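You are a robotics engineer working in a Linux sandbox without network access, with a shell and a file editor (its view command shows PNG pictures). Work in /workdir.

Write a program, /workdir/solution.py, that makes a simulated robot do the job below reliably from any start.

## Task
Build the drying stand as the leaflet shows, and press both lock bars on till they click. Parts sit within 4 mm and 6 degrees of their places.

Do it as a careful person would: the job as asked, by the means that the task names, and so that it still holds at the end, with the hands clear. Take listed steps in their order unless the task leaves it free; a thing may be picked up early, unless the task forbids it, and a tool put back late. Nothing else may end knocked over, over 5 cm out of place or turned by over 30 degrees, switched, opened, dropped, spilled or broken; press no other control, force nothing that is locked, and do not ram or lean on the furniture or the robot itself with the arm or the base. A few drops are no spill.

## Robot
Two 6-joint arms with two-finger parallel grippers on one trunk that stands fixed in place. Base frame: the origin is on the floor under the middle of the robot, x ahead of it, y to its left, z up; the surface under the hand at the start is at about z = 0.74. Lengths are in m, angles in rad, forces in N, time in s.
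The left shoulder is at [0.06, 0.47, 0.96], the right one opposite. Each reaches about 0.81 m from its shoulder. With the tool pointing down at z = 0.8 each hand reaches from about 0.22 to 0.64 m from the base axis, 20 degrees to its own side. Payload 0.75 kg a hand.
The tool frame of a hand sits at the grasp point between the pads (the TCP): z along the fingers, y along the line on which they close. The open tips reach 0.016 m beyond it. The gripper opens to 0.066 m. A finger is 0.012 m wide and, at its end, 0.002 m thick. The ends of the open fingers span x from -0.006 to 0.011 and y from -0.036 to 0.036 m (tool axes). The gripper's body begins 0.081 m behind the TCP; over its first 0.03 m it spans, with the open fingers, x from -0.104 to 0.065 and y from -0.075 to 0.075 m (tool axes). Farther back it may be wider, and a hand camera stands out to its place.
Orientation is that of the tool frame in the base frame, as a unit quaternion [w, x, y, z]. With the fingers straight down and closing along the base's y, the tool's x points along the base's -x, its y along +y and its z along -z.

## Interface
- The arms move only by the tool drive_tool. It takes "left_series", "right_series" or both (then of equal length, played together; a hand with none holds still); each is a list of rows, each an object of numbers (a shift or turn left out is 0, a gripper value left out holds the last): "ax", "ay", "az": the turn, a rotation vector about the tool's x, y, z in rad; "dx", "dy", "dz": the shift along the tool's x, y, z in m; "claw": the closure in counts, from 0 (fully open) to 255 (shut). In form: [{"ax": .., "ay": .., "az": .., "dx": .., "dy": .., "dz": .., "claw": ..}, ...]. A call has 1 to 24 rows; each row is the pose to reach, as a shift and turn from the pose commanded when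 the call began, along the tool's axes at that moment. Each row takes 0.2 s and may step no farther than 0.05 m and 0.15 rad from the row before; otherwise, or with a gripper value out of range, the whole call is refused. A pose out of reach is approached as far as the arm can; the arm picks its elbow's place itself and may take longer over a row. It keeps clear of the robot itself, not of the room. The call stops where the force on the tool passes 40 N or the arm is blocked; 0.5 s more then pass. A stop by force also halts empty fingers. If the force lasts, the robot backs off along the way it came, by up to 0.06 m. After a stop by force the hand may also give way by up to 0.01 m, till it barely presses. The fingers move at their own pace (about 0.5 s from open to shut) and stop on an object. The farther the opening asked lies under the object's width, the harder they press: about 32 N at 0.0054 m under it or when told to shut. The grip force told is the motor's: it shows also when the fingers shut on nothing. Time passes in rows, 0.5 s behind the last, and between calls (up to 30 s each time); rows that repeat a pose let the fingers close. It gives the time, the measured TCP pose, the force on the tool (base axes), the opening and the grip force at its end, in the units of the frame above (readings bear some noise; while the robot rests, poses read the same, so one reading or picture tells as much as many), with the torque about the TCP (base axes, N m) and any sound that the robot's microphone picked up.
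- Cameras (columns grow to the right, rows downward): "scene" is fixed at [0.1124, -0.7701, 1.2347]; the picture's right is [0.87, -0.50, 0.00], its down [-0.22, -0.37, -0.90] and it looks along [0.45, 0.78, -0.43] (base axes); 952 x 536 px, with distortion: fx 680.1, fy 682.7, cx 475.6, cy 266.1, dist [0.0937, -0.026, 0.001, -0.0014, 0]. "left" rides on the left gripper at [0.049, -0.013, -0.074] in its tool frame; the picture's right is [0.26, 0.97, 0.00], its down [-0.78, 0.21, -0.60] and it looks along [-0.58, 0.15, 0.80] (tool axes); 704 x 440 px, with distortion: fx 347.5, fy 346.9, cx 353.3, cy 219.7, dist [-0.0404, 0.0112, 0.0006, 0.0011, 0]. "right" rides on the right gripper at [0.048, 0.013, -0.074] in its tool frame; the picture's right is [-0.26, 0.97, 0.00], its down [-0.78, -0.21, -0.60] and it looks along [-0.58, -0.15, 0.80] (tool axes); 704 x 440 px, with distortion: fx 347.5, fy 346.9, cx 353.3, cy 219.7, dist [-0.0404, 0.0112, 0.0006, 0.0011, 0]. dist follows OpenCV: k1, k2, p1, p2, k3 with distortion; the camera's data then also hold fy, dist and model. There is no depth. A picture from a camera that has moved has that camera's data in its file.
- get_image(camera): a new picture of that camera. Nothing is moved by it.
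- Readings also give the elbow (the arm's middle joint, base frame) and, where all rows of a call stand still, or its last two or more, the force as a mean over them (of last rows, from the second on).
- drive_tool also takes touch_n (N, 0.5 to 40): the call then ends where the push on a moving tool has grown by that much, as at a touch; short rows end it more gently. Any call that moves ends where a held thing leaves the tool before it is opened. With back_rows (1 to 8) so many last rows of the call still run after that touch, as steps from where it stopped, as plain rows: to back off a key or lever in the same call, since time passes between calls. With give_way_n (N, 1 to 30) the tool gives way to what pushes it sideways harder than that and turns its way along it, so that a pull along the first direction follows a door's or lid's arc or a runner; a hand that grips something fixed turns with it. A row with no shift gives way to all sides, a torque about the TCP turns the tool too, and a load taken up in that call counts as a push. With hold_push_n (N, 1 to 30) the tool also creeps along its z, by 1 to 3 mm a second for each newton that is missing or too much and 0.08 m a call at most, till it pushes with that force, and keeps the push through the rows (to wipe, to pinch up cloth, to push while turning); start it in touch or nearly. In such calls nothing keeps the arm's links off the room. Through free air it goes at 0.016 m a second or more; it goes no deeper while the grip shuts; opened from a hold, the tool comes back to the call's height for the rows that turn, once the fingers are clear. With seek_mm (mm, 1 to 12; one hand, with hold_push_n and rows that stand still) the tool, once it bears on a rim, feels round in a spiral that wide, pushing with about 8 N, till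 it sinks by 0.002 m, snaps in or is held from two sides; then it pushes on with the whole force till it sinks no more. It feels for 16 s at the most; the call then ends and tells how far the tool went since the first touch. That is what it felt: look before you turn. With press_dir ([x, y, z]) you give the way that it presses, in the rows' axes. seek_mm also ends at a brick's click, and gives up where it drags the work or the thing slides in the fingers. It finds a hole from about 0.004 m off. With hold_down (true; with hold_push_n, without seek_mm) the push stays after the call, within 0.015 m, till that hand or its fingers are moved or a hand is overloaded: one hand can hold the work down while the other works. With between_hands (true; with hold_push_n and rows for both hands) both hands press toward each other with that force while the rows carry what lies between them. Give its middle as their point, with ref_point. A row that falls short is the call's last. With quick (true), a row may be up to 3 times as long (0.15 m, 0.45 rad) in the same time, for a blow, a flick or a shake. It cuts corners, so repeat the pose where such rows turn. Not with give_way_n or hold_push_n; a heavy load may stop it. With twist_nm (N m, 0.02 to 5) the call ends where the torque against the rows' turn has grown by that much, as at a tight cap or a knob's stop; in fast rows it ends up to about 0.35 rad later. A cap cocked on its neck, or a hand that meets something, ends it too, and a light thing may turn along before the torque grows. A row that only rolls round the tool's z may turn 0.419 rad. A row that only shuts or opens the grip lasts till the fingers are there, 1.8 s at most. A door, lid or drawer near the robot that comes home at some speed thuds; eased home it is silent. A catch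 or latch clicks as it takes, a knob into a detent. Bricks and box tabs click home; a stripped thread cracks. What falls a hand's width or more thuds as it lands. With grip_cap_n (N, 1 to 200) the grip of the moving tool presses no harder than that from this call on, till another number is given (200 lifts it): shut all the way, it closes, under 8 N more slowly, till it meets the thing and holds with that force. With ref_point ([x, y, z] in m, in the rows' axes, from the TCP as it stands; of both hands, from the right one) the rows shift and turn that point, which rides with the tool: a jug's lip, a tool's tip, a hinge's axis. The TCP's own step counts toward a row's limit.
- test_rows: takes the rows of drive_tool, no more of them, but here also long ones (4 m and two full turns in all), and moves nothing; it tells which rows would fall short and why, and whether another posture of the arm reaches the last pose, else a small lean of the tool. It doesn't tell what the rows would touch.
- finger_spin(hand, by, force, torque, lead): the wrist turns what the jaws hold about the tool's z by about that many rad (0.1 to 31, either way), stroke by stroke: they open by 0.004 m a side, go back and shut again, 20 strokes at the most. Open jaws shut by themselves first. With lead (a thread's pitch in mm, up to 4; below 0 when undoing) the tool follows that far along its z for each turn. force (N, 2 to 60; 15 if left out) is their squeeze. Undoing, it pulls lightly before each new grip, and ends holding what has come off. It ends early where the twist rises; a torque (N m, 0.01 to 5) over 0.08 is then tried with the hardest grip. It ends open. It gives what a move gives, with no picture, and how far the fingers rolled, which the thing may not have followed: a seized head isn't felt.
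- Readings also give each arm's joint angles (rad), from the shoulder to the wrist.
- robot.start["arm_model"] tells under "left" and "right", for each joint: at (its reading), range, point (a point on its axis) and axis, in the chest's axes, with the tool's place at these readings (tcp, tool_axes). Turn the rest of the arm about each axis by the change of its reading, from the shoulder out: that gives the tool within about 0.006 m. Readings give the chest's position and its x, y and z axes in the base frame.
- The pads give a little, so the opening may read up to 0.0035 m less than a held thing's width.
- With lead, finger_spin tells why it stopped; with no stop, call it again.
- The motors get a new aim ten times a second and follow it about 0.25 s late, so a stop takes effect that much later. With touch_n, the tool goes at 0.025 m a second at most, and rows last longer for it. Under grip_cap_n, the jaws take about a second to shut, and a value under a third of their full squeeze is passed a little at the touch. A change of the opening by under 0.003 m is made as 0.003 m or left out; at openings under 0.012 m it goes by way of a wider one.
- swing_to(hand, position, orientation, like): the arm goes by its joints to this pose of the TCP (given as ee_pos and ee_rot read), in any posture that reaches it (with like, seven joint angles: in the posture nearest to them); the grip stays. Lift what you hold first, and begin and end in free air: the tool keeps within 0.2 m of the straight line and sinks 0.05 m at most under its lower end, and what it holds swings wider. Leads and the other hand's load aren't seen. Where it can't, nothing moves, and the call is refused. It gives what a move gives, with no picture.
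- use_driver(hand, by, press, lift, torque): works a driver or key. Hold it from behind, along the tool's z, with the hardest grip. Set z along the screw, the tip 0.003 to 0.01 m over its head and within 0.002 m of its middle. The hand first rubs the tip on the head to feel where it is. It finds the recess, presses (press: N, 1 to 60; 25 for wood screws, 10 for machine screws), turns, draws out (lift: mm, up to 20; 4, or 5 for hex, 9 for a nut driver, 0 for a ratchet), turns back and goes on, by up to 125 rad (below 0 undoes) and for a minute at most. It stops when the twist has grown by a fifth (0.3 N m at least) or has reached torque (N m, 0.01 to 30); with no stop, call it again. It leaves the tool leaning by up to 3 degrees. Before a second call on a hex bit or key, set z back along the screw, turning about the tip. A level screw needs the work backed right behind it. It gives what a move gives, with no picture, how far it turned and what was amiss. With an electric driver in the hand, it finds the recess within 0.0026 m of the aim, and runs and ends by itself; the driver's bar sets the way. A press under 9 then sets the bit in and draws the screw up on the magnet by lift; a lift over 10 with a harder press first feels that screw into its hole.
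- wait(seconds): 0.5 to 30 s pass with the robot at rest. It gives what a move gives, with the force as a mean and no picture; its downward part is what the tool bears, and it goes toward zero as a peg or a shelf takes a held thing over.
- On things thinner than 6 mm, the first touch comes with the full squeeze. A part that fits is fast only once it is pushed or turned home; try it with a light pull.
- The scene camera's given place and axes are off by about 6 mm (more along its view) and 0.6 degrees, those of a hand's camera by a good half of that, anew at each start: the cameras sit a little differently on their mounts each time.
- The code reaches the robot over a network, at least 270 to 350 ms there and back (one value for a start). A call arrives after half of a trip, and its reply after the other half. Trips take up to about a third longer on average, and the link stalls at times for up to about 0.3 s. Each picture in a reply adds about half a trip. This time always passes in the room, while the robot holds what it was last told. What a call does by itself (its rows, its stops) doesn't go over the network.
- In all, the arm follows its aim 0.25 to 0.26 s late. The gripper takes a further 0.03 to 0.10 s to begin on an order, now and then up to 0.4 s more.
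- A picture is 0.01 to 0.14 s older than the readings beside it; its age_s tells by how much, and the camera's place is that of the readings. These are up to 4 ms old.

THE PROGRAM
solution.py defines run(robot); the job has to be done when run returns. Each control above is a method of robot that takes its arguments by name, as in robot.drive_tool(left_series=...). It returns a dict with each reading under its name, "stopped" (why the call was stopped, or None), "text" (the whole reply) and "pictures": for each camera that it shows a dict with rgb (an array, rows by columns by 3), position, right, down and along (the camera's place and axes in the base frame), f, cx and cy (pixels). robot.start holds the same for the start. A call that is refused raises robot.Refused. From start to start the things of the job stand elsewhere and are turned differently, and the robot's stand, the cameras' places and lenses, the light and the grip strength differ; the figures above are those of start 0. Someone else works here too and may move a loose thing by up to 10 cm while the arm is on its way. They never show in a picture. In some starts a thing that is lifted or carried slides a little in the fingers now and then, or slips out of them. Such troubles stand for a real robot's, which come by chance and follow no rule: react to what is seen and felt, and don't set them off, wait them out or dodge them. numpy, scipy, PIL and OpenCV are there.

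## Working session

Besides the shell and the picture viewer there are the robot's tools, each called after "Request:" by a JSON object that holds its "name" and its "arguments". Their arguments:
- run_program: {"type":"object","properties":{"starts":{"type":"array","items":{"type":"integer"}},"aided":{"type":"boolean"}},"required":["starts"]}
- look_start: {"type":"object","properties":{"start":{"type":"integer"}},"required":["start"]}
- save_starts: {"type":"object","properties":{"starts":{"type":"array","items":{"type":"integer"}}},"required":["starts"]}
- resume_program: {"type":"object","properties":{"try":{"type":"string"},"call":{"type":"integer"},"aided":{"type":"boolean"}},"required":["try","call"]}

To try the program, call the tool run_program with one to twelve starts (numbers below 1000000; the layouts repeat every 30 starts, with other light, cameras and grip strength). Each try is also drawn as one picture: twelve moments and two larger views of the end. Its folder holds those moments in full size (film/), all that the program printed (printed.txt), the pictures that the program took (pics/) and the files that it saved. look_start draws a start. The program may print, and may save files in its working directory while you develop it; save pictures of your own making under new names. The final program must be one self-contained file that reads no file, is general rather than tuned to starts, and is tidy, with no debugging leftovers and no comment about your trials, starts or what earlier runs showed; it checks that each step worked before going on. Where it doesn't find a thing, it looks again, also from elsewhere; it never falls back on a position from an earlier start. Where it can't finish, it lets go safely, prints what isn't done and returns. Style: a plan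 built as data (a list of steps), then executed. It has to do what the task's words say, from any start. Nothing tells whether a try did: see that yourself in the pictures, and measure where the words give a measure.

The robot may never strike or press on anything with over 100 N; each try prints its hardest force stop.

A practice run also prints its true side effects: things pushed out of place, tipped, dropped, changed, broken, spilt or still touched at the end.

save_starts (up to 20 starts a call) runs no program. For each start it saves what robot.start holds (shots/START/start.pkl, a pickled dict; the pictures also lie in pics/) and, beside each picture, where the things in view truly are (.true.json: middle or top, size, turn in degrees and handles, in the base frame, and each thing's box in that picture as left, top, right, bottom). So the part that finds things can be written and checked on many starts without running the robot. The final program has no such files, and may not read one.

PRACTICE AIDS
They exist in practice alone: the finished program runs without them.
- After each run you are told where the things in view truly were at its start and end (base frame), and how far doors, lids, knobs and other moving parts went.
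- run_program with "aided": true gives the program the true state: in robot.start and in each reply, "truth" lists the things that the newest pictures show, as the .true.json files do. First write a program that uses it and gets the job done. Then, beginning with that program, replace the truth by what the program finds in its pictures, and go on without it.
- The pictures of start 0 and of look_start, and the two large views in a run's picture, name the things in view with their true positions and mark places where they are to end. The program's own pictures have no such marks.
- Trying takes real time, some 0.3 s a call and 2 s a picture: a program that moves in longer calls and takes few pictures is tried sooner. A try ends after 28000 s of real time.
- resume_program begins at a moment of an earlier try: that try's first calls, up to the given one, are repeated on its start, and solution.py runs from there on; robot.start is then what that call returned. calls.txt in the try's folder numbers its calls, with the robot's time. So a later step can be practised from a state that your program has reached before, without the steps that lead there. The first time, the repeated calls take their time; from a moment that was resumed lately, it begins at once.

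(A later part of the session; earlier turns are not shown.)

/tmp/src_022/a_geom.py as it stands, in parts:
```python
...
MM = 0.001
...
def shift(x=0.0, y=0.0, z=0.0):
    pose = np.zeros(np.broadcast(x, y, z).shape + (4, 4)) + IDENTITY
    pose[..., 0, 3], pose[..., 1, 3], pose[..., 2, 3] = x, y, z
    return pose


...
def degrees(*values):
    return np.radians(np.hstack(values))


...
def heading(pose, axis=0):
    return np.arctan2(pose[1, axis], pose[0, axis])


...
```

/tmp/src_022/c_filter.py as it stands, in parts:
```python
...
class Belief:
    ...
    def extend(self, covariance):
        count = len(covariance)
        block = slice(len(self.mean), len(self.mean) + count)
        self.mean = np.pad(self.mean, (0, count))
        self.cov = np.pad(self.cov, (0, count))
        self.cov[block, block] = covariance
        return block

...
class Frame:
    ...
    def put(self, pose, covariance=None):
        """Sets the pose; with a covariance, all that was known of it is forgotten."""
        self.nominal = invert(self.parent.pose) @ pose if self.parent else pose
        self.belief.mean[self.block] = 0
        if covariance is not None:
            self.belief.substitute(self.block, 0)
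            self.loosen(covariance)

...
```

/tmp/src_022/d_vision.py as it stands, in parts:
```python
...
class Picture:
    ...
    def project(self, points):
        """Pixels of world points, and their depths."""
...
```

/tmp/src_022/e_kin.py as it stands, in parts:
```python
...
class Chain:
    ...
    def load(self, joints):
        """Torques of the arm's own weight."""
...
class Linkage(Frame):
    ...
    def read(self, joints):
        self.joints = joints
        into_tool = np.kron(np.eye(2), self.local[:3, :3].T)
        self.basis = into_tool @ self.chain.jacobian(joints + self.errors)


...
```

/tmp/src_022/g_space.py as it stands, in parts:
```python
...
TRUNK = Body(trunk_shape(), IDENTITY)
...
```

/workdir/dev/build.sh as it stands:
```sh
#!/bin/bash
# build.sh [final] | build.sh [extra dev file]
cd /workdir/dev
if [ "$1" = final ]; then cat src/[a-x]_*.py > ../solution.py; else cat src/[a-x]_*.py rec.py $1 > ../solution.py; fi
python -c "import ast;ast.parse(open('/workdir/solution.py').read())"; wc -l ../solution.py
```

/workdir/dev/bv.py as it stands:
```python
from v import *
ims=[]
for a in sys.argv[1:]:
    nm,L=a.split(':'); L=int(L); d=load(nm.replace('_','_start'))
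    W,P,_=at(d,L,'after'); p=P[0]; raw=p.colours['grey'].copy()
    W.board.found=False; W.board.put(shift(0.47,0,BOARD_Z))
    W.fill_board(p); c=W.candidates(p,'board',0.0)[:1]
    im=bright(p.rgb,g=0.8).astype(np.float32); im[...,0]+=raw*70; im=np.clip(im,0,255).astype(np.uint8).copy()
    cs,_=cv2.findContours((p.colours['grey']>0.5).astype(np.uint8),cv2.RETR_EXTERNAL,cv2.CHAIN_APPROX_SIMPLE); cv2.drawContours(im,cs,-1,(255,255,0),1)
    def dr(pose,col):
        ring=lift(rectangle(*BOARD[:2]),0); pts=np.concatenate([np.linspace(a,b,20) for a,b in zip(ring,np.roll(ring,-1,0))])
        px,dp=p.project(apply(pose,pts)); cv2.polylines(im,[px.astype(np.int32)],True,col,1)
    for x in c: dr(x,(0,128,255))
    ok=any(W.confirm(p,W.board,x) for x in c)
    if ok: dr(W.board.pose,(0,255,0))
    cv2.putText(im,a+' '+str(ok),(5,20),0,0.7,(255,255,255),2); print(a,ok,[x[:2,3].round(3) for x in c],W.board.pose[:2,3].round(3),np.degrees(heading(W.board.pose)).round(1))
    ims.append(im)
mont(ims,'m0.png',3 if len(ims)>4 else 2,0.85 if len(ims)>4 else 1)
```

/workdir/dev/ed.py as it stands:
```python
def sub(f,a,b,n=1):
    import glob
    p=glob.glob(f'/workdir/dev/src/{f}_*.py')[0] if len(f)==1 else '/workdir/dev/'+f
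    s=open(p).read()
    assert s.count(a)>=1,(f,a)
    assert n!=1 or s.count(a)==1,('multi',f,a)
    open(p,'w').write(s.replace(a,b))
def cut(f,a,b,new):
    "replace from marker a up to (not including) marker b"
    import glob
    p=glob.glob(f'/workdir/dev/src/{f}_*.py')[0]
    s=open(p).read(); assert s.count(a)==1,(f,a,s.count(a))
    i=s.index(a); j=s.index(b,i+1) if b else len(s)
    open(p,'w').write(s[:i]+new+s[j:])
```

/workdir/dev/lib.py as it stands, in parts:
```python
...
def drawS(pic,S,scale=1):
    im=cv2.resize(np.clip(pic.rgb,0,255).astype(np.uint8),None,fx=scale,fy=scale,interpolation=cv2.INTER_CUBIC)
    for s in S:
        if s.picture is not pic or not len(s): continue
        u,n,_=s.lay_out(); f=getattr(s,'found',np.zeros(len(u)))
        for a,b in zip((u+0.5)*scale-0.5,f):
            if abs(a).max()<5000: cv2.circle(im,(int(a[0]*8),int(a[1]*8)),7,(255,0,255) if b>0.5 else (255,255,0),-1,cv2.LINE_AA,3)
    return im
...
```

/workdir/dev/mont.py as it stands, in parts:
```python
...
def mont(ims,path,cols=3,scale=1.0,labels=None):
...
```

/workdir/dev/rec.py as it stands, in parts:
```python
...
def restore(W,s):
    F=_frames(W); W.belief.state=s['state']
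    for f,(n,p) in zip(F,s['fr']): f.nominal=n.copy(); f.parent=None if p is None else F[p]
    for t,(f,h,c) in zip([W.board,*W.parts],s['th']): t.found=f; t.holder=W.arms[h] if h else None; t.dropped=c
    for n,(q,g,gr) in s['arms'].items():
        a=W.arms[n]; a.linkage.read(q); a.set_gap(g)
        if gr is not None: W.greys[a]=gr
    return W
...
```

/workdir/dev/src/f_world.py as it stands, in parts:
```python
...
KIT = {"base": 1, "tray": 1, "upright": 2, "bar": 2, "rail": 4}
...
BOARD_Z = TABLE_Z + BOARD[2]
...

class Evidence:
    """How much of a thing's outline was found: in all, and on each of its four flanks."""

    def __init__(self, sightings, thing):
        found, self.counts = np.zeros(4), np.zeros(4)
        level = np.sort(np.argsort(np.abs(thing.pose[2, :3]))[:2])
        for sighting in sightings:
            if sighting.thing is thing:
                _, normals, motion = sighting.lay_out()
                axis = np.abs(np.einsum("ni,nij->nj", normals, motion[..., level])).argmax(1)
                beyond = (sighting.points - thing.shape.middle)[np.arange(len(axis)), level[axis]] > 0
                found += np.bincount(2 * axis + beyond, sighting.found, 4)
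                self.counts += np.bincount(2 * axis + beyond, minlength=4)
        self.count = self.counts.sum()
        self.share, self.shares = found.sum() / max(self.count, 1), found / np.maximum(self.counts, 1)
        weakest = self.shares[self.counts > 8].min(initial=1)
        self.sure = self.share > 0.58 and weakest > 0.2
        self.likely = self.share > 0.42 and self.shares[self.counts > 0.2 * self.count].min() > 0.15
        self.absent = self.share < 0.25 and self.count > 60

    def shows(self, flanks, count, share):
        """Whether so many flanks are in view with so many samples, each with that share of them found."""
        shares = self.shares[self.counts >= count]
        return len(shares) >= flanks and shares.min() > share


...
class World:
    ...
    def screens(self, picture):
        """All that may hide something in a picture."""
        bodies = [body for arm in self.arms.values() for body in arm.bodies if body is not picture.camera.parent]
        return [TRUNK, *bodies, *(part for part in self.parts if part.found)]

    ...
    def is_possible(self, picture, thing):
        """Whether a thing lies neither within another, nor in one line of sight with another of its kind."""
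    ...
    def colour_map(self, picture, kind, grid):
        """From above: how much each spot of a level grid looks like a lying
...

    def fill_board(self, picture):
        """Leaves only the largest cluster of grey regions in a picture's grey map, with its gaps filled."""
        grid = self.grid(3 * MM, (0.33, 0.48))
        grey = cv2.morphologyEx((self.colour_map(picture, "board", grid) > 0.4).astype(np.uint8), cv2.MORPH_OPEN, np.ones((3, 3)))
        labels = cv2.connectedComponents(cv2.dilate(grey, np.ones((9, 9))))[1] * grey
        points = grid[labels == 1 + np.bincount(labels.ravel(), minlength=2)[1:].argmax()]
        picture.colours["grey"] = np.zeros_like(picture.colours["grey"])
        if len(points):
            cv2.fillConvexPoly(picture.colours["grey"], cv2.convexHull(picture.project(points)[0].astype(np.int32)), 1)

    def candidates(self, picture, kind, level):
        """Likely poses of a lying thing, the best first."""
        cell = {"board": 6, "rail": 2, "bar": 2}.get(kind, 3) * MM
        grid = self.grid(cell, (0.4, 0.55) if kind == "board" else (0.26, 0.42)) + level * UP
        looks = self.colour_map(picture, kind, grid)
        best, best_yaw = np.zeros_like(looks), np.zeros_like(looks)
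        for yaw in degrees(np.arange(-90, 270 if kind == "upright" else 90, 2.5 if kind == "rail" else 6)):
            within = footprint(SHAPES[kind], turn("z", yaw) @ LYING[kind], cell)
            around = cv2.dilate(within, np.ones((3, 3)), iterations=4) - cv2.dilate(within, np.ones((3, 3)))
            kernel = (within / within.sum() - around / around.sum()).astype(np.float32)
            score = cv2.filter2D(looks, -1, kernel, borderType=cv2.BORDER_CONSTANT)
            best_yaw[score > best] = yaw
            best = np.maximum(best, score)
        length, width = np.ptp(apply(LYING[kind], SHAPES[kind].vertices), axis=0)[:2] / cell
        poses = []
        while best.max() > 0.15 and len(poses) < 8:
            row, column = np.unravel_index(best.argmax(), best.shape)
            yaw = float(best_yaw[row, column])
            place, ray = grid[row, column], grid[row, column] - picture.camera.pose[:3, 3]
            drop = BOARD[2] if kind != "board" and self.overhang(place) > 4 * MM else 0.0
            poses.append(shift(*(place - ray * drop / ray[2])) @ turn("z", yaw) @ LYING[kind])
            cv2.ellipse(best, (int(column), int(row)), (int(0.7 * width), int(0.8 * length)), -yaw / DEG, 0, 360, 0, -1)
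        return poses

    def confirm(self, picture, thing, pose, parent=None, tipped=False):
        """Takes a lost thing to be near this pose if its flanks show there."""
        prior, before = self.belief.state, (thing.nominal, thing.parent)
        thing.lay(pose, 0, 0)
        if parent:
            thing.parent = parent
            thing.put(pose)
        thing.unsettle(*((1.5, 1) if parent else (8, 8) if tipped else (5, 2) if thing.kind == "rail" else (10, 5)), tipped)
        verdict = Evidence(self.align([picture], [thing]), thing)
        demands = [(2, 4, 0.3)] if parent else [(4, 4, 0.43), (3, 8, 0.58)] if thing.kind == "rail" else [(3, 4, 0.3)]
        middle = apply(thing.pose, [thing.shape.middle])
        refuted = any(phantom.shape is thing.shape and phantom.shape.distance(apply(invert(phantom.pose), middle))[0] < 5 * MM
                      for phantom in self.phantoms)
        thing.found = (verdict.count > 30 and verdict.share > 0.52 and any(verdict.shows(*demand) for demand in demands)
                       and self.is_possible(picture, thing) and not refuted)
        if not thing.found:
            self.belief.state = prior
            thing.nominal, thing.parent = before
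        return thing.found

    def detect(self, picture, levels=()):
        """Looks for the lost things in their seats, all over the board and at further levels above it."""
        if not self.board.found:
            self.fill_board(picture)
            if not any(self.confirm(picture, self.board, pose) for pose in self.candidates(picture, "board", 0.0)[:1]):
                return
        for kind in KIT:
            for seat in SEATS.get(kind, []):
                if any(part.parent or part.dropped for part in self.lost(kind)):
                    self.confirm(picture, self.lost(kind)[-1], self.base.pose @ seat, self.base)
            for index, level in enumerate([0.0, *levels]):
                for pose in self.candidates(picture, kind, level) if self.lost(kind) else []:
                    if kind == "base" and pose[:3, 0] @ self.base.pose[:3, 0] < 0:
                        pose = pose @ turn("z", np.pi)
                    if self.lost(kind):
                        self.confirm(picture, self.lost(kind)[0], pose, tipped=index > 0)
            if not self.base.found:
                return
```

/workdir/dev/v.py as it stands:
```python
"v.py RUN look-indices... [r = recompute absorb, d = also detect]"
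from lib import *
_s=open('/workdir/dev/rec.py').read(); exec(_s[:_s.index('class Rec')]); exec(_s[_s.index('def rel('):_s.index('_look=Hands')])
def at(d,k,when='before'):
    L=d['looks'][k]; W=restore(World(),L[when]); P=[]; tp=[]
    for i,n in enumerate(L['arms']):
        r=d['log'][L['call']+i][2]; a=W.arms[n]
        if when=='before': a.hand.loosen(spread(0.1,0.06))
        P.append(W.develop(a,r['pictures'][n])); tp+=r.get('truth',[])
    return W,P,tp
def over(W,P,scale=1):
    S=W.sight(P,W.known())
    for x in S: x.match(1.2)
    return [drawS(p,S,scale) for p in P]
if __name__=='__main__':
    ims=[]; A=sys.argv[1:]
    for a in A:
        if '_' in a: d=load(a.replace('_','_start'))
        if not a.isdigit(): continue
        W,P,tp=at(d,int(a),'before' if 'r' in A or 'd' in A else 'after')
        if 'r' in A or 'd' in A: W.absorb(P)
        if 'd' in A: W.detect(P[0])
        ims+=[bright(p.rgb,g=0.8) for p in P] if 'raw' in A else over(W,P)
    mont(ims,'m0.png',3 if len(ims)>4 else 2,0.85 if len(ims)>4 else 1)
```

View /workdir/dev/m0.png

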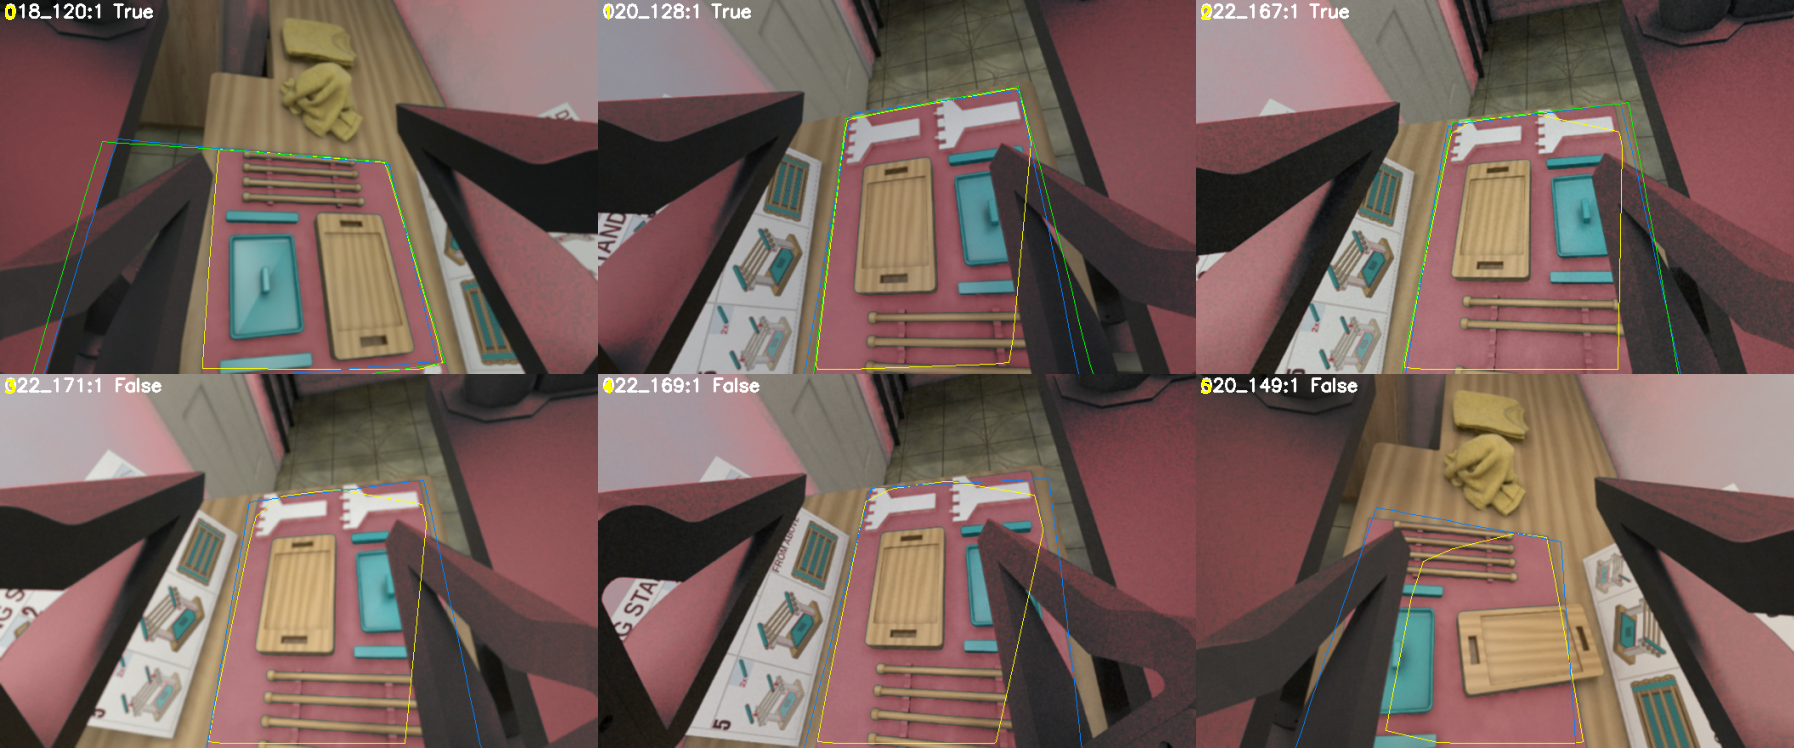

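```bash
cd /workdir/dev && python - <<'EOF'
from ed import *
cut('f','    def fill_board(self, picture):','    def candidates(self','''    def find_board(self, picture):
        """Looks for the board in the largest cluster of grey regions, with its gaps filled."""
        grid, grey = self.grid(3 * MM, (0.33, 0.48)), picture.colours["grey"]
        spots = cv2.morphologyEx((self.colour_map(picture, "board", grid) > 0.4).astype(np.uint8), cv2.MORPH_OPEN, np.ones((3, 3)))
        labels = cv2.connectedComponents(cv2.dilate(spots, np.ones((9, 9))))[1] * spots
        points = grid[labels == 1 + np.bincount(labels.ravel(), minlength=2)[1:].argmax()]
        if len(points):
            hull = cv2.convexHull(picture.project(points)[0].astype(np.int32))
            picture.colours["grey"] = cv2.fillConvexPoly(np.zeros_like(grey), hull, 1)
            for pose in self.candidates(picture, "board", 0.0)[:1]:
                picture.colours["grey"] = cv2.fillConvexPoly(grey, hull, 1)
                self.confirm(picture, self.board, pose)

''')
sub('f','''            self.fill_board(picture)
            if not any(self.confirm(picture, self.board, pose) for pose in self.candidates(picture, "board", 0.0)[:1]):
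                return
        for kind in KIT:''','''            self.find_board(picture)
        for kind in KIT if self.board.found else []:''')
sub('f','''        for yaw in degrees(np.arange(-90, 270 if kind == "upright" else 90, 2.5 if kind == "rail" else 6)):''',
'''        yaws = {"board": (-42, 43, 3), "upright": (-90, 270, 6), "rail": (-90, 90, 2.5)}.get(kind, (-90, 90, 6))
        for yaw in degrees(np.arange(*yaws)):''')
EOF
cat ed.py; grep -n "def candidates" -B16 -A3 src/f_world.py; ./build.sh
cat > bd.py <<'EOF'
from v import *
import multiprocessing as mp
def job(nm):
    d=load(nm); out=[]
    Wend=restore(World(),d['end'])
    for L in range(1,4):
        W=restore(World(),d['looks'][L]['before'])
        if W.board.found: break
        W,P,_=at(d,L,'after'); W.find_board(P[0]); ok=W.board.found
        out.append(str(((W.board.pose-Wend.board.pose)[:2,3]*1e3).round().astype(int))+'%.0f'%np.degrees(heading(W.board.pose)) if ok else 'no')
    return nm[9:]+' '+' '.join(out)
if __name__=='__main__':
    runs=[os.path.basename(x) for r in sys.argv[1:] for x in sorted(glob.glob(f'../runs/{r}_*'))]
    print('; '.join(mp.Pool(2).map(job,runs)))
EOF
python bd.py 015 018 020 021 022
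```

```text
def sub(f,a,b,n=1):
    import glob
    p=glob.glob(f'/workdir/dev/src/{f}_*.py')[0] if len(f)==1 else '/workdir/dev/'+f
    s=open(p).read()
    assert s.count(a)>=1,(f,a)
    assert n!=1 or s.count(a)==1,('multi',f,a)
    open(p,'w').write(s.replace(a,b))
def cut(f,a,b,new):
    "replace from marker a up to (not including) marker b"
    import glob
    p=glob.glob(f'/workdir/dev/src/{f}_*.py')[0]
    s=open(p).read(); assert s.count(a)==1,(f,a,s.count(a))
    i=s.index(a); j=s.index(b,i+1) if b else len(s)
    open(p,'w').write(s[:i]+new+s[j:])
298-        xs, ys = (np.arange(-each, each, cell) for each in reach)
299-        return np.stack(np.broadcast_arrays(xs[:, None], ys, 0.0), -1) + self.board.pose[:3, 3]
300-
301-    def find_board(self, picture):
302-        """Looks for the board in the largest cluster of grey regions, with its gaps filled."""
303-        grid, grey = self.grid(3 * MM, (0.33, 0.48)), picture.colours["grey"]
304-        spots = cv2.morphologyEx((self.colour_map(picture, "board", grid) > 0.4).astype(np.uint8), cv2.MORPH_OPEN, np.ones((3, 3)))
305-        labels = cv2.connectedComponents(cv2.dilate(spots, np.ones((9, 9))))[1] * spots
306-        points = grid[labels == 1 + np.bincount(labels.ravel(), minlength=2)[1:].argmax()]
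307-        if len(points):
308-            hull = cv2.convexHull(picture.project(points)[0].astype(np.int32))
309-            picture.colours["grey"] = cv2.fillConvexPoly(np.zeros_like(grey), hull, 1)
310-            for pose in self.candidates(picture, "board", 0.0)[:1]:
311-                picture.colours["grey"] = cv2.fillConvexPoly(grey, hull, 1)
312-                self.confirm(picture, self.board, pose)
313-
314:    def candidates(self, picture, kind, level):
315-        """Likely poses of a lying thing, the best first."""
316-        cell = {"board": 6, "rail": 2, "bar": 2}.get(kind, 3) * MM
317-        grid = self.grid(cell, (0.4, 0.55) if kind == "board" else (0.26, 0.42)) + level * UP
2528 ../solution.py
100 [ -8 -12]-4; 101 [-18  33]-0; 102 [-1  0]1; 103 no [ -3 -11]-2; 104 [-14 -11]-3; 107 [-5  2]-1; 108 [-2 27]1 no no; 110 [-23 -17]3; 115 [ 19 -26]3 [-3 -1]-1; 119 [0 5]-0; 90 [-2  6]-1; 96 [ 5 -5]2; 120 [  0 -13]0; 121 [-2  1]1; 123 [-8  3]-0; 125 no [-4  6]-1; 126 no [-6  3]-1; 132 [-6 -2]1; 136 no [-3  3]2; 139 [-5  4]-0; 142 [-15  -8]-3; 144 [-1  2]0; 146 [-3  4]-1; 147 [1 3]1; 122 [1 8]-1; 124 [3 0]1; 127 [-5 10]-0; 128 [ -8 -25]1 [-4 -1]0; 130 [5 5]2; 131 [ 1 -6]1; 133 no [-11  -9]2; 134 [10 10]2; 138 [3 3]1; 143 [-10  -1]-1; 145 [-4 -2]-0; 149 no; 150 [ 1 -9]-0; 151 [0 0]-1; 152 [-2  2]-1; 153 no; 154 [9 4]0; 155 [-4  4]-1; 156 [-5  4]-1; 157 [-6  8]-0; 158 [-9 -2]0; 159 [-17 -17]-2; 160 [-1  4]-1; 161 [-3 -3]1; 162 [-4 -1]2; 163 [-18  -6]2; 164 [-6  3]-2; 165 [-1  2]-1; 166 [  1 -11]-1; 167 [ -6 -18]-2; 168 no [-1  1]1; 169 [ 2 10]-1; 170 [1 7]1; 171 [  0 -47]1; 172 [-4 -2]1; 173 no [ 1 11]0
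```

```bash
cd /workdir/dev && python - <<'EOF'
s=open('bv.py').read()
s=s.replace("W.fill_board(p); c=W.candidates(p,'board',0.0)[:1]","c=[]; _c=W.candidates\n    def cc(*a):\n        r=_c(*a); c.extend(r[:1]); return r\n    W.candidates=cc; W.find_board(p)")
s=s.replace("ok=any(W.confirm(p,W.board,x) for x in c)","ok=W.board.found")
s=s.replace("cs,_=cv2","#cs,_=cv2")
open('bv.py','w').write(s)
EOF
python bv.py 022_171:1 015_101:1 015_108:1 015_110:1 021_153:1 020_149:1
```

```text
022_171:1 True [array([0.418, 0.02 ])] [ 0.428 -0.006] 1.1
015_101:1 True [array([0.424, 0.11 ])] [0.432 0.109] -0.3
015_108:1 True [array([ 0.418, -0.07 ])] [ 0.417 -0.078] 0.6
015_110:1 True [array([ 0.412, -0.1  ])] [ 0.399 -0.105] 2.9
021_153:1 False [array([ 0.37 , -0.028])] [0.47 0.  ] 0.0
020_149:1 False [array([ 0.406, -0.124])] [0.47 0.  ] 0.0
```

View /workdir/dev/m0.png

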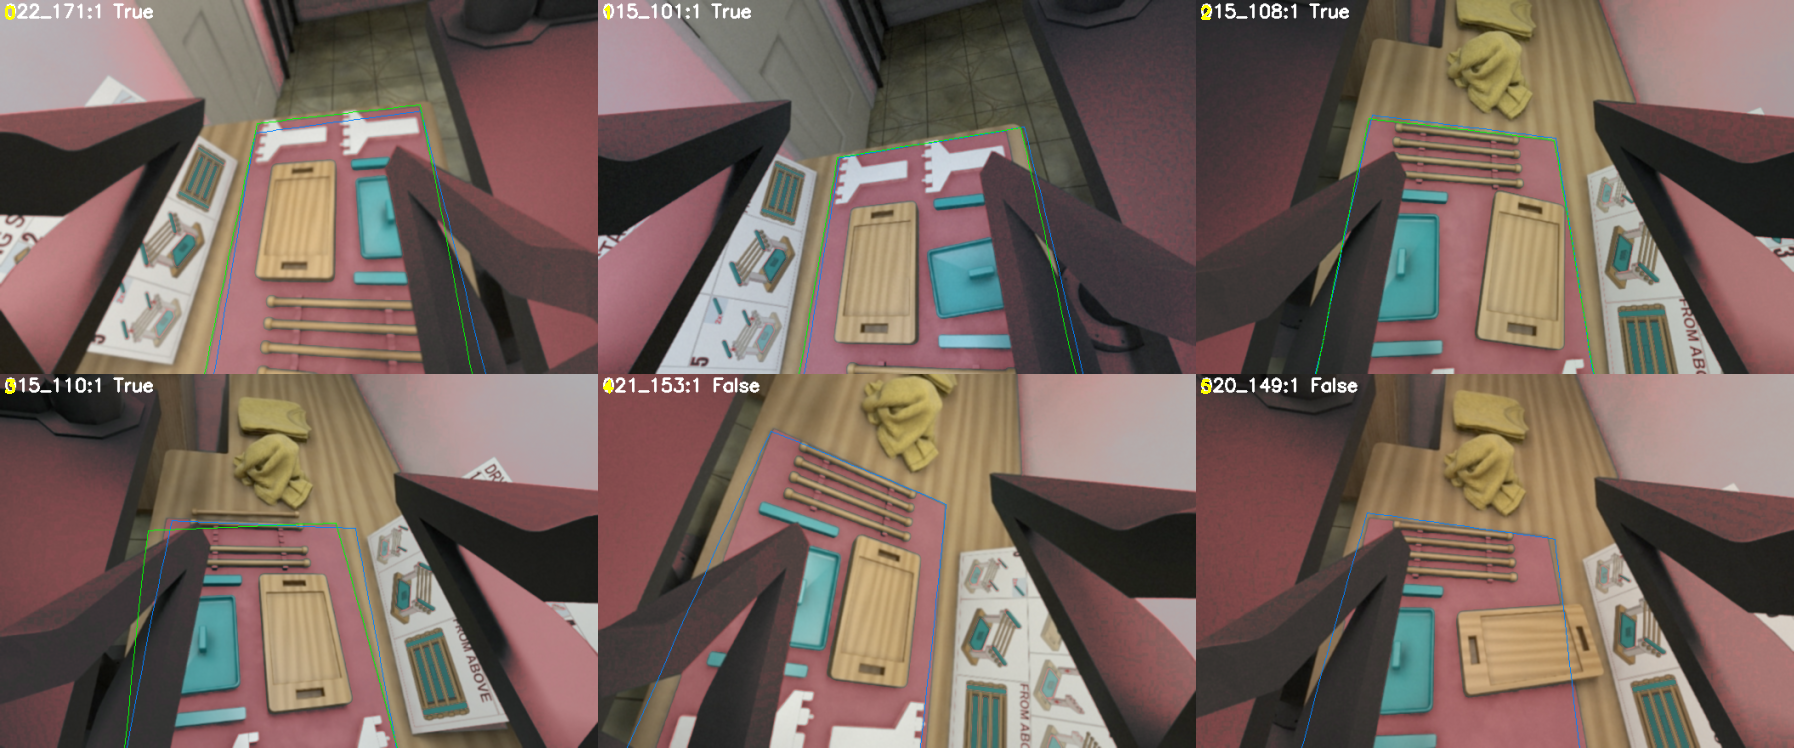

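```bash
cd /workdir/dev && cat > bv2.py <<'EOF'
from v import *
ims=[]
for a in sys.argv[1:]:
    nm,L=a.split(':'); L=int(L); d=load(nm.replace('_','_start'))
    W,P,_=at(d,L,'after'); p=P[0]
    W.board.found=False; W.board.put(shift(0.47,0,BOARD_Z))
    _a=W.align
    def al(*x):
        S=_a(*x); e=Evidence(S,W.board); print(a,e.counts,e.shares.round(2),round(e.share,2)); ims.append(drawS(p,S,1)); return S
    W.align=al; W.find_board(p)
mont(ims,'m0.png',3 if len(ims)>4 else 2,0.85 if len(ims)>4 else 1)
EOF
python bv2.py 015_110:1 021_153:1 020_149:1 018_125:1 018_126:1 022_173:1
```

```text
015_110:1 [ 4. 68.  0. 44.] [0.54 0.88 0.   0.68] 0.79
021_153:1 [ 0. 72.  0. 55.] [0.   0.88 0.   0.86] 0.87
020_149:1 [ 4. 61.  0. 48.] [0.87 0.58 0.   0.38] 0.51
018_125:1 [ 0. 62.  0. 42.] [0.  0.6 0.  0.7] 0.64
018_126:1 [76. 91. 52. 17.] [0.86 0.34 0.04 0.04] 0.42
022_173:1 [ 0. 98.  8. 71.] [0.   0.81 0.   0.86] 0.8
```

View /workdir/dev/m0.png

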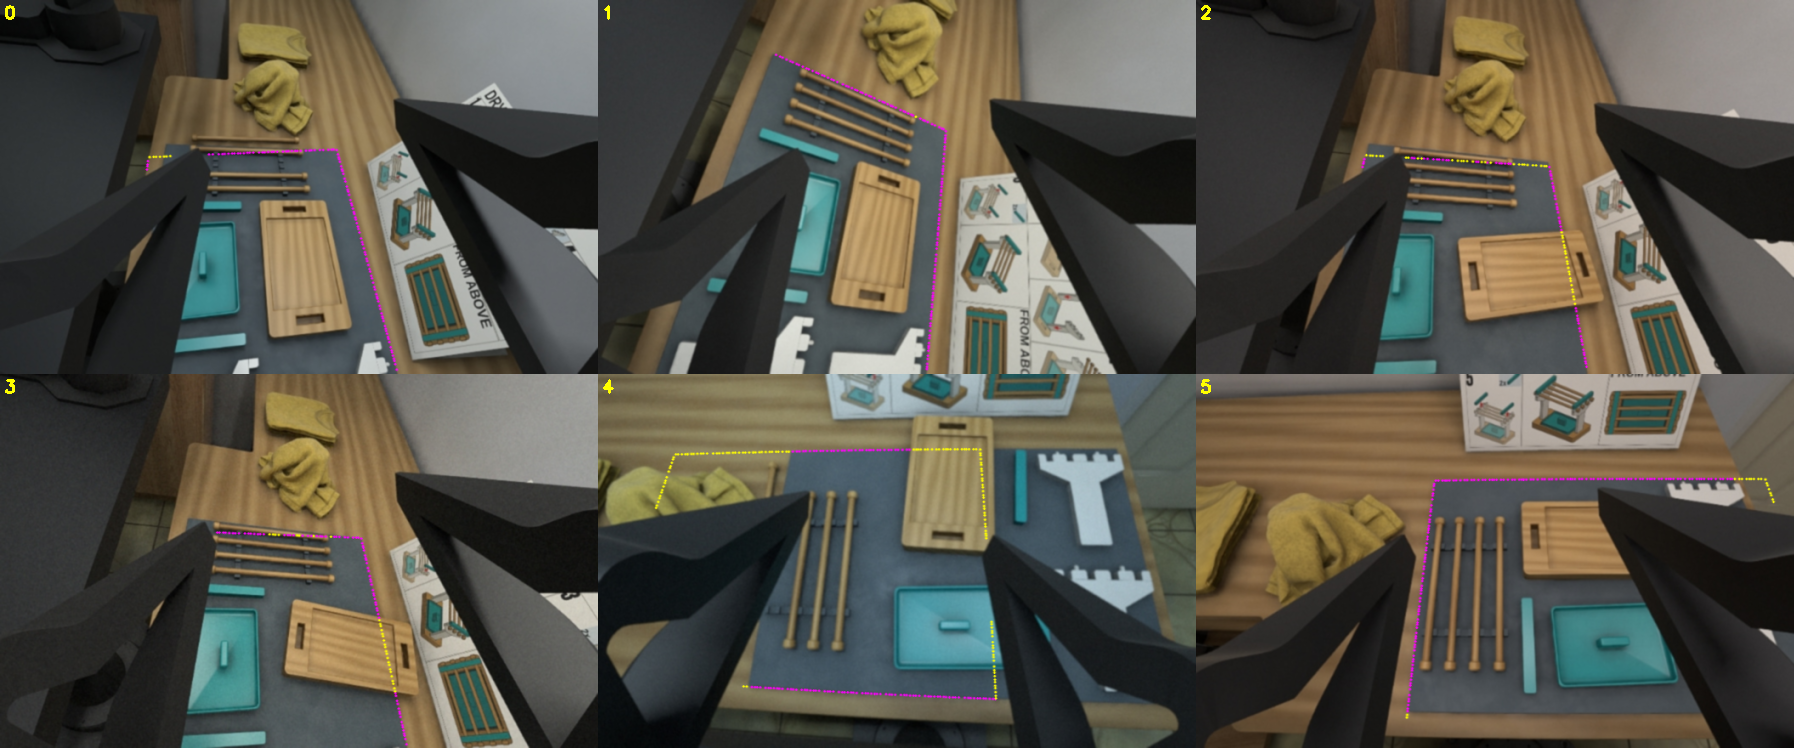

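```bash
cd /workdir/dev && python - <<'EOF'
from ed import *
sub('f','''        return [TRUNK, *bodies, *(part for part in self.parts if part.found)]''','''        return [TRUNK] * self.board.found + bodies + [part for part in self.parts if part.found]''')
sub('f','''        demands = [(2, 4, 0.3)] if parent else [(4, 4, 0.43), (3, 8, 0.58)] if thing.kind == "rail" else [(3, 4, 0.3)]
''','''        demands = [(2, 4, 0.3)] if parent else FLANK_DEMANDS.get(thing.kind, [(3, 4, 0.3)])
''')
sub('f','''

class Evidence:''','''
# What has to show of a lying thing for it to count as found: flanks, samples on each, share of them found.
FLANK_DEMANDS = {"board": [(3, 9, 0.3)], "rail": [(4, 4, 0.43), (3, 8, 0.58)]}


class Evidence:''')
sub('f','''        thing.found = (verdict.count > 30 and verdict.share > 0.52 and any(verdict.shows(*demand) for demand in demands)
                       and self.is_possible(picture, thing) and not refuted)''','''        shown = verdict.count > 30 and verdict.share > 0.52 and any(verdict.shows(*demand) for demand in demands)
        thing.found = bool(shown and not refuted and self.is_possible(picture, thing))''')
EOF
./build.sh; python bd.py 015 018 020 021 022; python bv2.py 022_171:1 021_153:1 022_167:1 022_169:1 020_128:1 022_173:1
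```

```text
2531 ../solution.py
022_171:1 [19. 75. 53.  0.] [0.3  0.89 0.7  0.  ] 0.74
021_153:1 [40. 72.  0. 58.] [0.86 0.87 0.   0.87] 0.87
022_167:1 [19. 75. 53.  0.] [0.32 0.89 0.74 0.  ] 0.76
022_169:1 [24. 74. 50.  0.] [0.86 0.88 0.79 0.  ] 0.85
020_128:1 [21. 76. 53.  0.] [0.87 0.89 0.8  0.  ] 0.85
022_173:1 [80. 88.  8. 69.] [0.87 0.88 0.31 0.89] 0.86multiprocessing.pool.RemoteTraceback: 
"""
Traceback (most recent call last):
  File "/workdir/dev/bd.py", line 9, in job
    W,P,_=at(d,L,'after'); W.find_board(P[0]); ok=W.board.found
          ~~^^^^^^^^^^^^^
  File "/workdir/dev/v.py", line 9, in at
    P.append(W.develop(a,r['pictures'][n])); tp+=r.get('truth',[])
             ~~~~~~~~~^^^^^^^^^^^^^^^^^^^^
  File "/workdir/dev/src/f_world.py", line 139, in develop
    shown = picture.holds(pixels) & (depth > 0) & ~hidden(points, picture.camera.pose[:3, 3], self.screens(picture))
                                                                                              ~~~~~~~~~~~~^^^^^^^^^
  File "/workdir/dev/src/f_world.py", line 132, in screens
    return [TRUNK] * self.board.found + bodies + [part for part in self.parts if part.found]
           ~~~~~~~~^~~~~~~~~~~~~~~~~~
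TypeError: can't multiply sequence by non-int of type 'numpy.bool'
"""

The above exception was the direct cause of the following exception:

Traceback (most recent call last):
  File "/workdir/dev/bd.py", line 14, in <module>
    print('; '.join(mp.Pool(2).map(job,runs)))
                    ~~~~~~~~~~~~~~^^^^^^^^^^
TypeError: can't multiply sequence by non-int of type 'numpy.bool'
```

View /workdir/dev/m0.png

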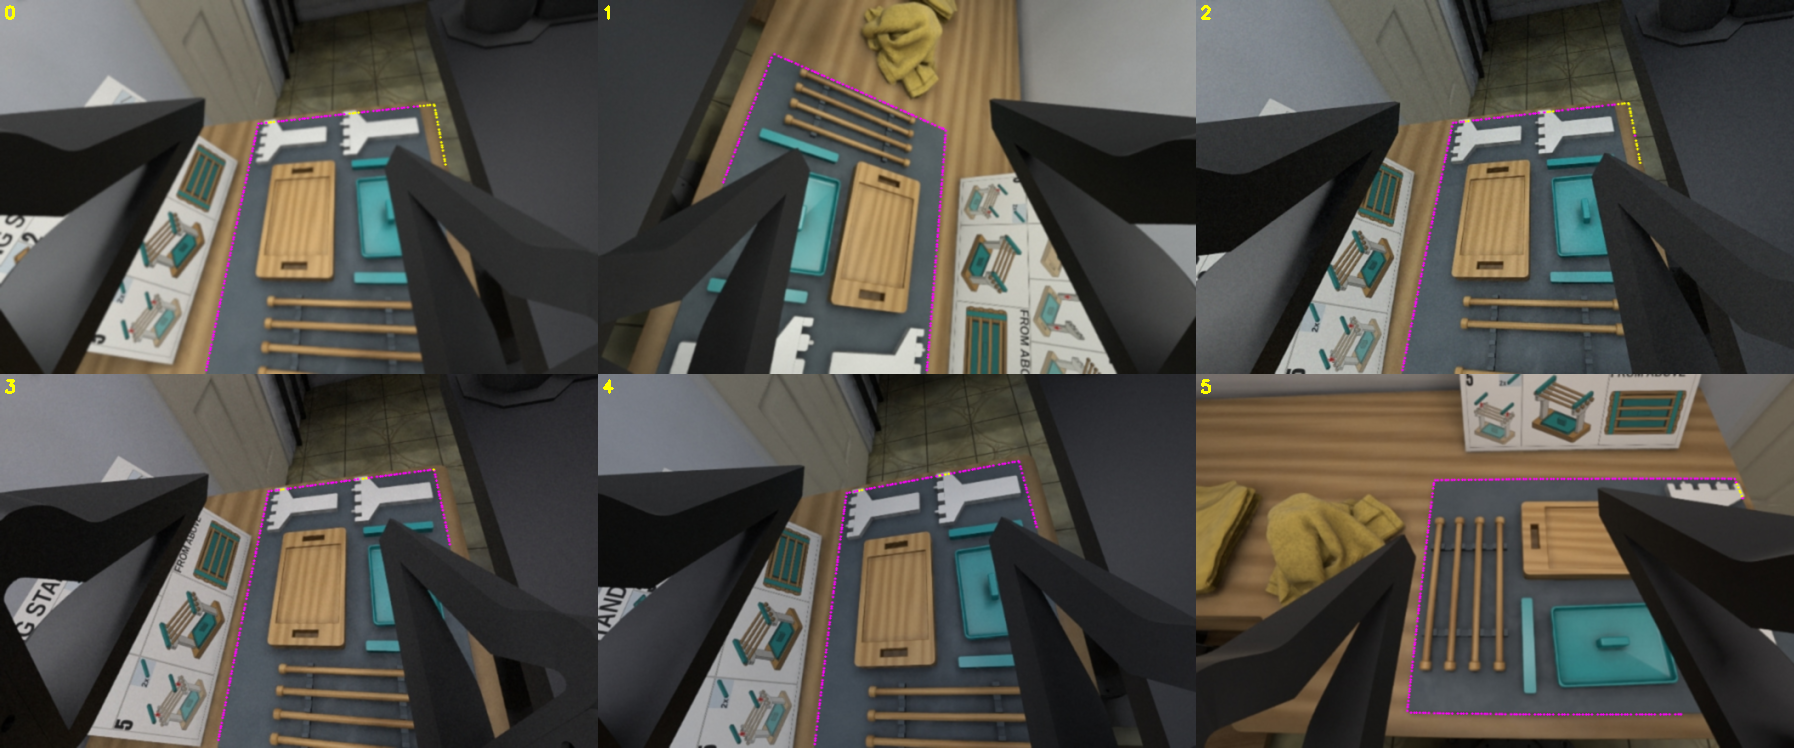

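```bash
cd /workdir/dev && python - <<'EOF'
from ed import *
sub('f','''        return [TRUNK] * self.board.found + bodies + [part for part in self.parts if part.found]''','''        return [TRUNK, *bodies, *(part for part in self.parts if part.found)] if self.board.found else bodies''')
sub('f','[(3, 9, 0.3)]','[(3, 9, 0.48)]')
sub('f','''            for pose in self.candidates(picture, "board", 0.0)[:1]:
                picture.colours["grey"] = cv2.fillConvexPoly(grey, hull, 1)
                self.confirm(picture, self.board, pose)
''','''            best = self.candidates(picture, "board", 0.0)[:1]
            picture.colours["grey"] = cv2.fillConvexPoly(grey, hull, 1)
            for pose in 5 * best:
                if self.confirm(picture, self.board, pose):
                    return
''')
EOF
./build.sh; python bd.py 015 018 020 021 022; python bv2.py 022_171:1  022_167:1 020_149:1 015_110:1
```

```text
2533 ../solution.py
100 [ -8 -12]-4; 101 [-14  34]-1; 102 [-1  0]1; 103 no [ -3 -11]-2; 104 no; 107 [-8  0]0; 108 [-2 27]1 no no; 110 no; 115 no [-7 -2]-1; 119 [-1  8]-1; 90 [-2  6]-1; 96 [ 5 -5]2; 120 [  0 -13]0; 121 [-6  0]0; 123 [-8  3]-0; 125 no [-4  6]-1; 126 no [-6  3]-1; 132 [-6 -2]1; 136 no [-3  3]2; 139 [-5  4]-0; 142 [-15  -8]-3; 144 [-5 -2]-1; 146 [-4  4]-2; 147 [1 3]1; 122 [1 8]-1; 124 [3 0]1; 127 [-28   1]-4; 128 [ -8 -25]1 [-7 -1]1; 130 [5 5]2; 131 [ 1 -6]1; 133 no [-11  -9]2; 134 [3 9]1; 138 [3 3]1; 143 [-30  -3]-4; 145 [-4 -2]-0; 149 no; 150 [ 1 -9]-0; 151 [-3  8]-1; 152 [-2  5]-2; 153 [-13   6]2; 154 [9 4]0; 155 [-4  4]-1; 156 [-5  4]-1; 157 [-27   7]-3; 158 [-9 -2]0; 159 no; 160 [-1  4]-1; 161 [-3 -3]1; 162 [-4 -1]2; 163 [-18  -6]2; 164 [-10   7]-2; 165 [-1  2]-1; 166 [  1 -11]-1; 167 [  1 -46]-0; 168 no [-5  1]1; 169 [-9  8]-3; 170 [-7  9]-0;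 171 no; 172 [-4 -2]1; 173 [-31  -4]-2 [ 1 11]0
022_171:1 [19. 75. 53.  0.] [0.3  0.89 0.7  0.  ] 0.74
022_171:1 [19. 75. 53.  0.] [0.3  0.89 0.7  0.  ] 0.74
022_171:1 [19. 75. 53.  0.] [0.3  0.89 0.7  0.  ] 0.74
022_171:1 [19. 75. 53.  0.] [0.3  0.89 0.7  0.  ] 0.74
022_171:1 [19. 75. 53.  0.] [0.3  0.89 0.7  0.  ] 0.74
022_167:1 [19. 75. 53.  0.] [0.32 0.89 0.74 0.  ] 0.76
022_167:1 [17. 73. 49.  0.] [0.85 0.88 0.79 0.  ] 0.84
020_149:1 [ 4. 61.  0. 47.] [0.86 0.58 0.   0.36] 0.5
020_149:1 [ 4. 62.  0. 49.] [0.41 0.58 0.   0.52] 0.55
020_149:1 [ 4. 62.  0. 49.] [0.43 0.58 0.   0.52] 0.55
020_149:1 [ 4. 61.  0. 46.] [0.86 0.59 0.   0.41] 0.52
020_149:1 [ 4. 61.  0. 47.] [0.86 0.58 0.   0.39] 0.51
015_110:1 [ 4. 68.  0. 44.] [0.53 0.88 0.   0.67] 0.79
015_110:1 [ 4. 68.  0. 45.] [0.53 0.88 0.   0.66] 0.78
015_110:1 [ 4. 68.  0. 46.] [0.54 0.88 0.   0.68] 0.79
015_110:1 [ 4. 68.  0. 45.] [0.53 0.88 0.   0.66] 0.78
015_110:1 [ 4. 68.  0. 45.] [0.53 0.88 0.   0.66] 0.78
```

```bash
cd /workdir/dev && python - <<'EOF'
from ed import *
sub('f','''(8, 8) if tipped else (5, 2) if thing.kind == "rail" else (10, 5)), tipped)''','''(8, 8) if tipped else CANDIDATE_DOUBTS.get(thing.kind, (10, 5))), tipped)''')
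sub('f','''# What has to show of a lying''','''# How far off a candidate pose may be, in mm and degrees.
CANDIDATE_DOUBTS = {"board": (30, 5), "rail": (5, 2)}
# What has to show of a lying''')
EOF
./build.sh; python bd.py 015 018 020 021 022; python bv2.py 022_171:1  022_167:1 015_104:1 021_159:1 020_127:1 020_143:1
```

```text
2535 ../solution.py
100 [-18   9]-1; 101 no; 102 [-4  5]2; 103 [-10 -13]-1 [-2 -2]-2; 104 no; 107 [-2 -3]-0; 108 [ 0 16]0 no no; 110 no; 115 no [-2  5]-1; 119 [-4  4]-1; 90 [-3  3]-2; 96 [-3  1]1; 120 [-1 -4]1; 121 [ 3 12]1; 123 [ 0 12]1; 125 no [0 5]-1; 126 no [ 0 -4]-1; 132 [-2  3]1; 136 no [ 9 14]4; 139 [-4 -8]-0; 142 [0 2]-0; 144 [-3  1]-0; 146 [-3  4]-1; 147 [-6  3]0; 122 [-8  2]-2; 124 [-5  5]1; 127 [-15  -2]-2; 128 [ -2 -11]1 [-3 -8]0; 130 [1 4]2; 131 [-7  7]2; 133 [ 11 -27]0 [-4 -9]1; 134 [6 6]2; 138 [ 0 10]1; 143 [-14  -3]-2; 145 [-3  7]-0; 149 no; 150 [-2  2]1; 151 [ 1 -9]-3; 152 [-12   1]-3; 153 [ 5 -2]0; 154 [-1  7]1; 155 [-1  3]-1; 156 [ 0 -6]-2; 157 [-16  -7]-2; 158 [-2 11]1; 159 no; 160 [0 2]-1; 161 [-6 -3]2; 162 [-5  3]2; 163 no; 164 [-7  7]-2; 165 [-10  -3]-1; 166 [-2  4]0; 167 [ -2 -67]-0; 168 no [ 2 -3]1; 169 [-2 -6]-2; 170 [-2  4]0; 171 [ -9 -69]-1; 172 [ 3 10]3; 173 [-20   7]-0 [-1 20]0
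022_171:1 [19. 75. 53.  0.] [0.3  0.89 0.7  0.  ] 0.74
022_171:1 [16. 74. 49.  0.] [0.85 0.88 0.76 0.  ] 0.84
022_167:1 [16. 74. 49.  0.] [0.87 0.89 0.79 0.  ] 0.85
015_104:1 [ 8. 68.  0. 55.] [0.88 0.88 0.   0.49] 0.72
015_104:1 [ 8. 68.  0. 55.] [0.88 0.88 0.   0.48] 0.71
015_104:1 [ 8. 68.  0. 55.] [0.88 0.88 0.   0.47] 0.71
015_104:1 [ 8. 68.  0. 56.] [0.88 0.88 0.   0.5 ] 0.72
015_104:1 [ 8. 68.  0. 56.] [0.88 0.88 0.   0.46] 0.7
021_159:1 [ 8. 68.  0. 52.] [0.88 0.88 0.   0.45] 0.71
021_159:1 [ 8. 68.  0. 52.] [0.88 0.89 0.   0.43] 0.7
021_159:1 [ 8. 68.  0. 52.] [0.88 0.89 0.   0.41] 0.69
021_159:1 [ 8. 68.  0. 52.] [0.88 0.89 0.   0.41] 0.69
021_159:1 [ 8. 68.  0. 52.] [0.88 0.89 0.   0.39] 0.68
020_127:1 [32. 64. 49. 52.] [0.87 0.88 0.74 0.86] 0.84
020_143:1 [63. 88. 52. 70.] [0.87 0.88 0.69 0.88] 0.84
```

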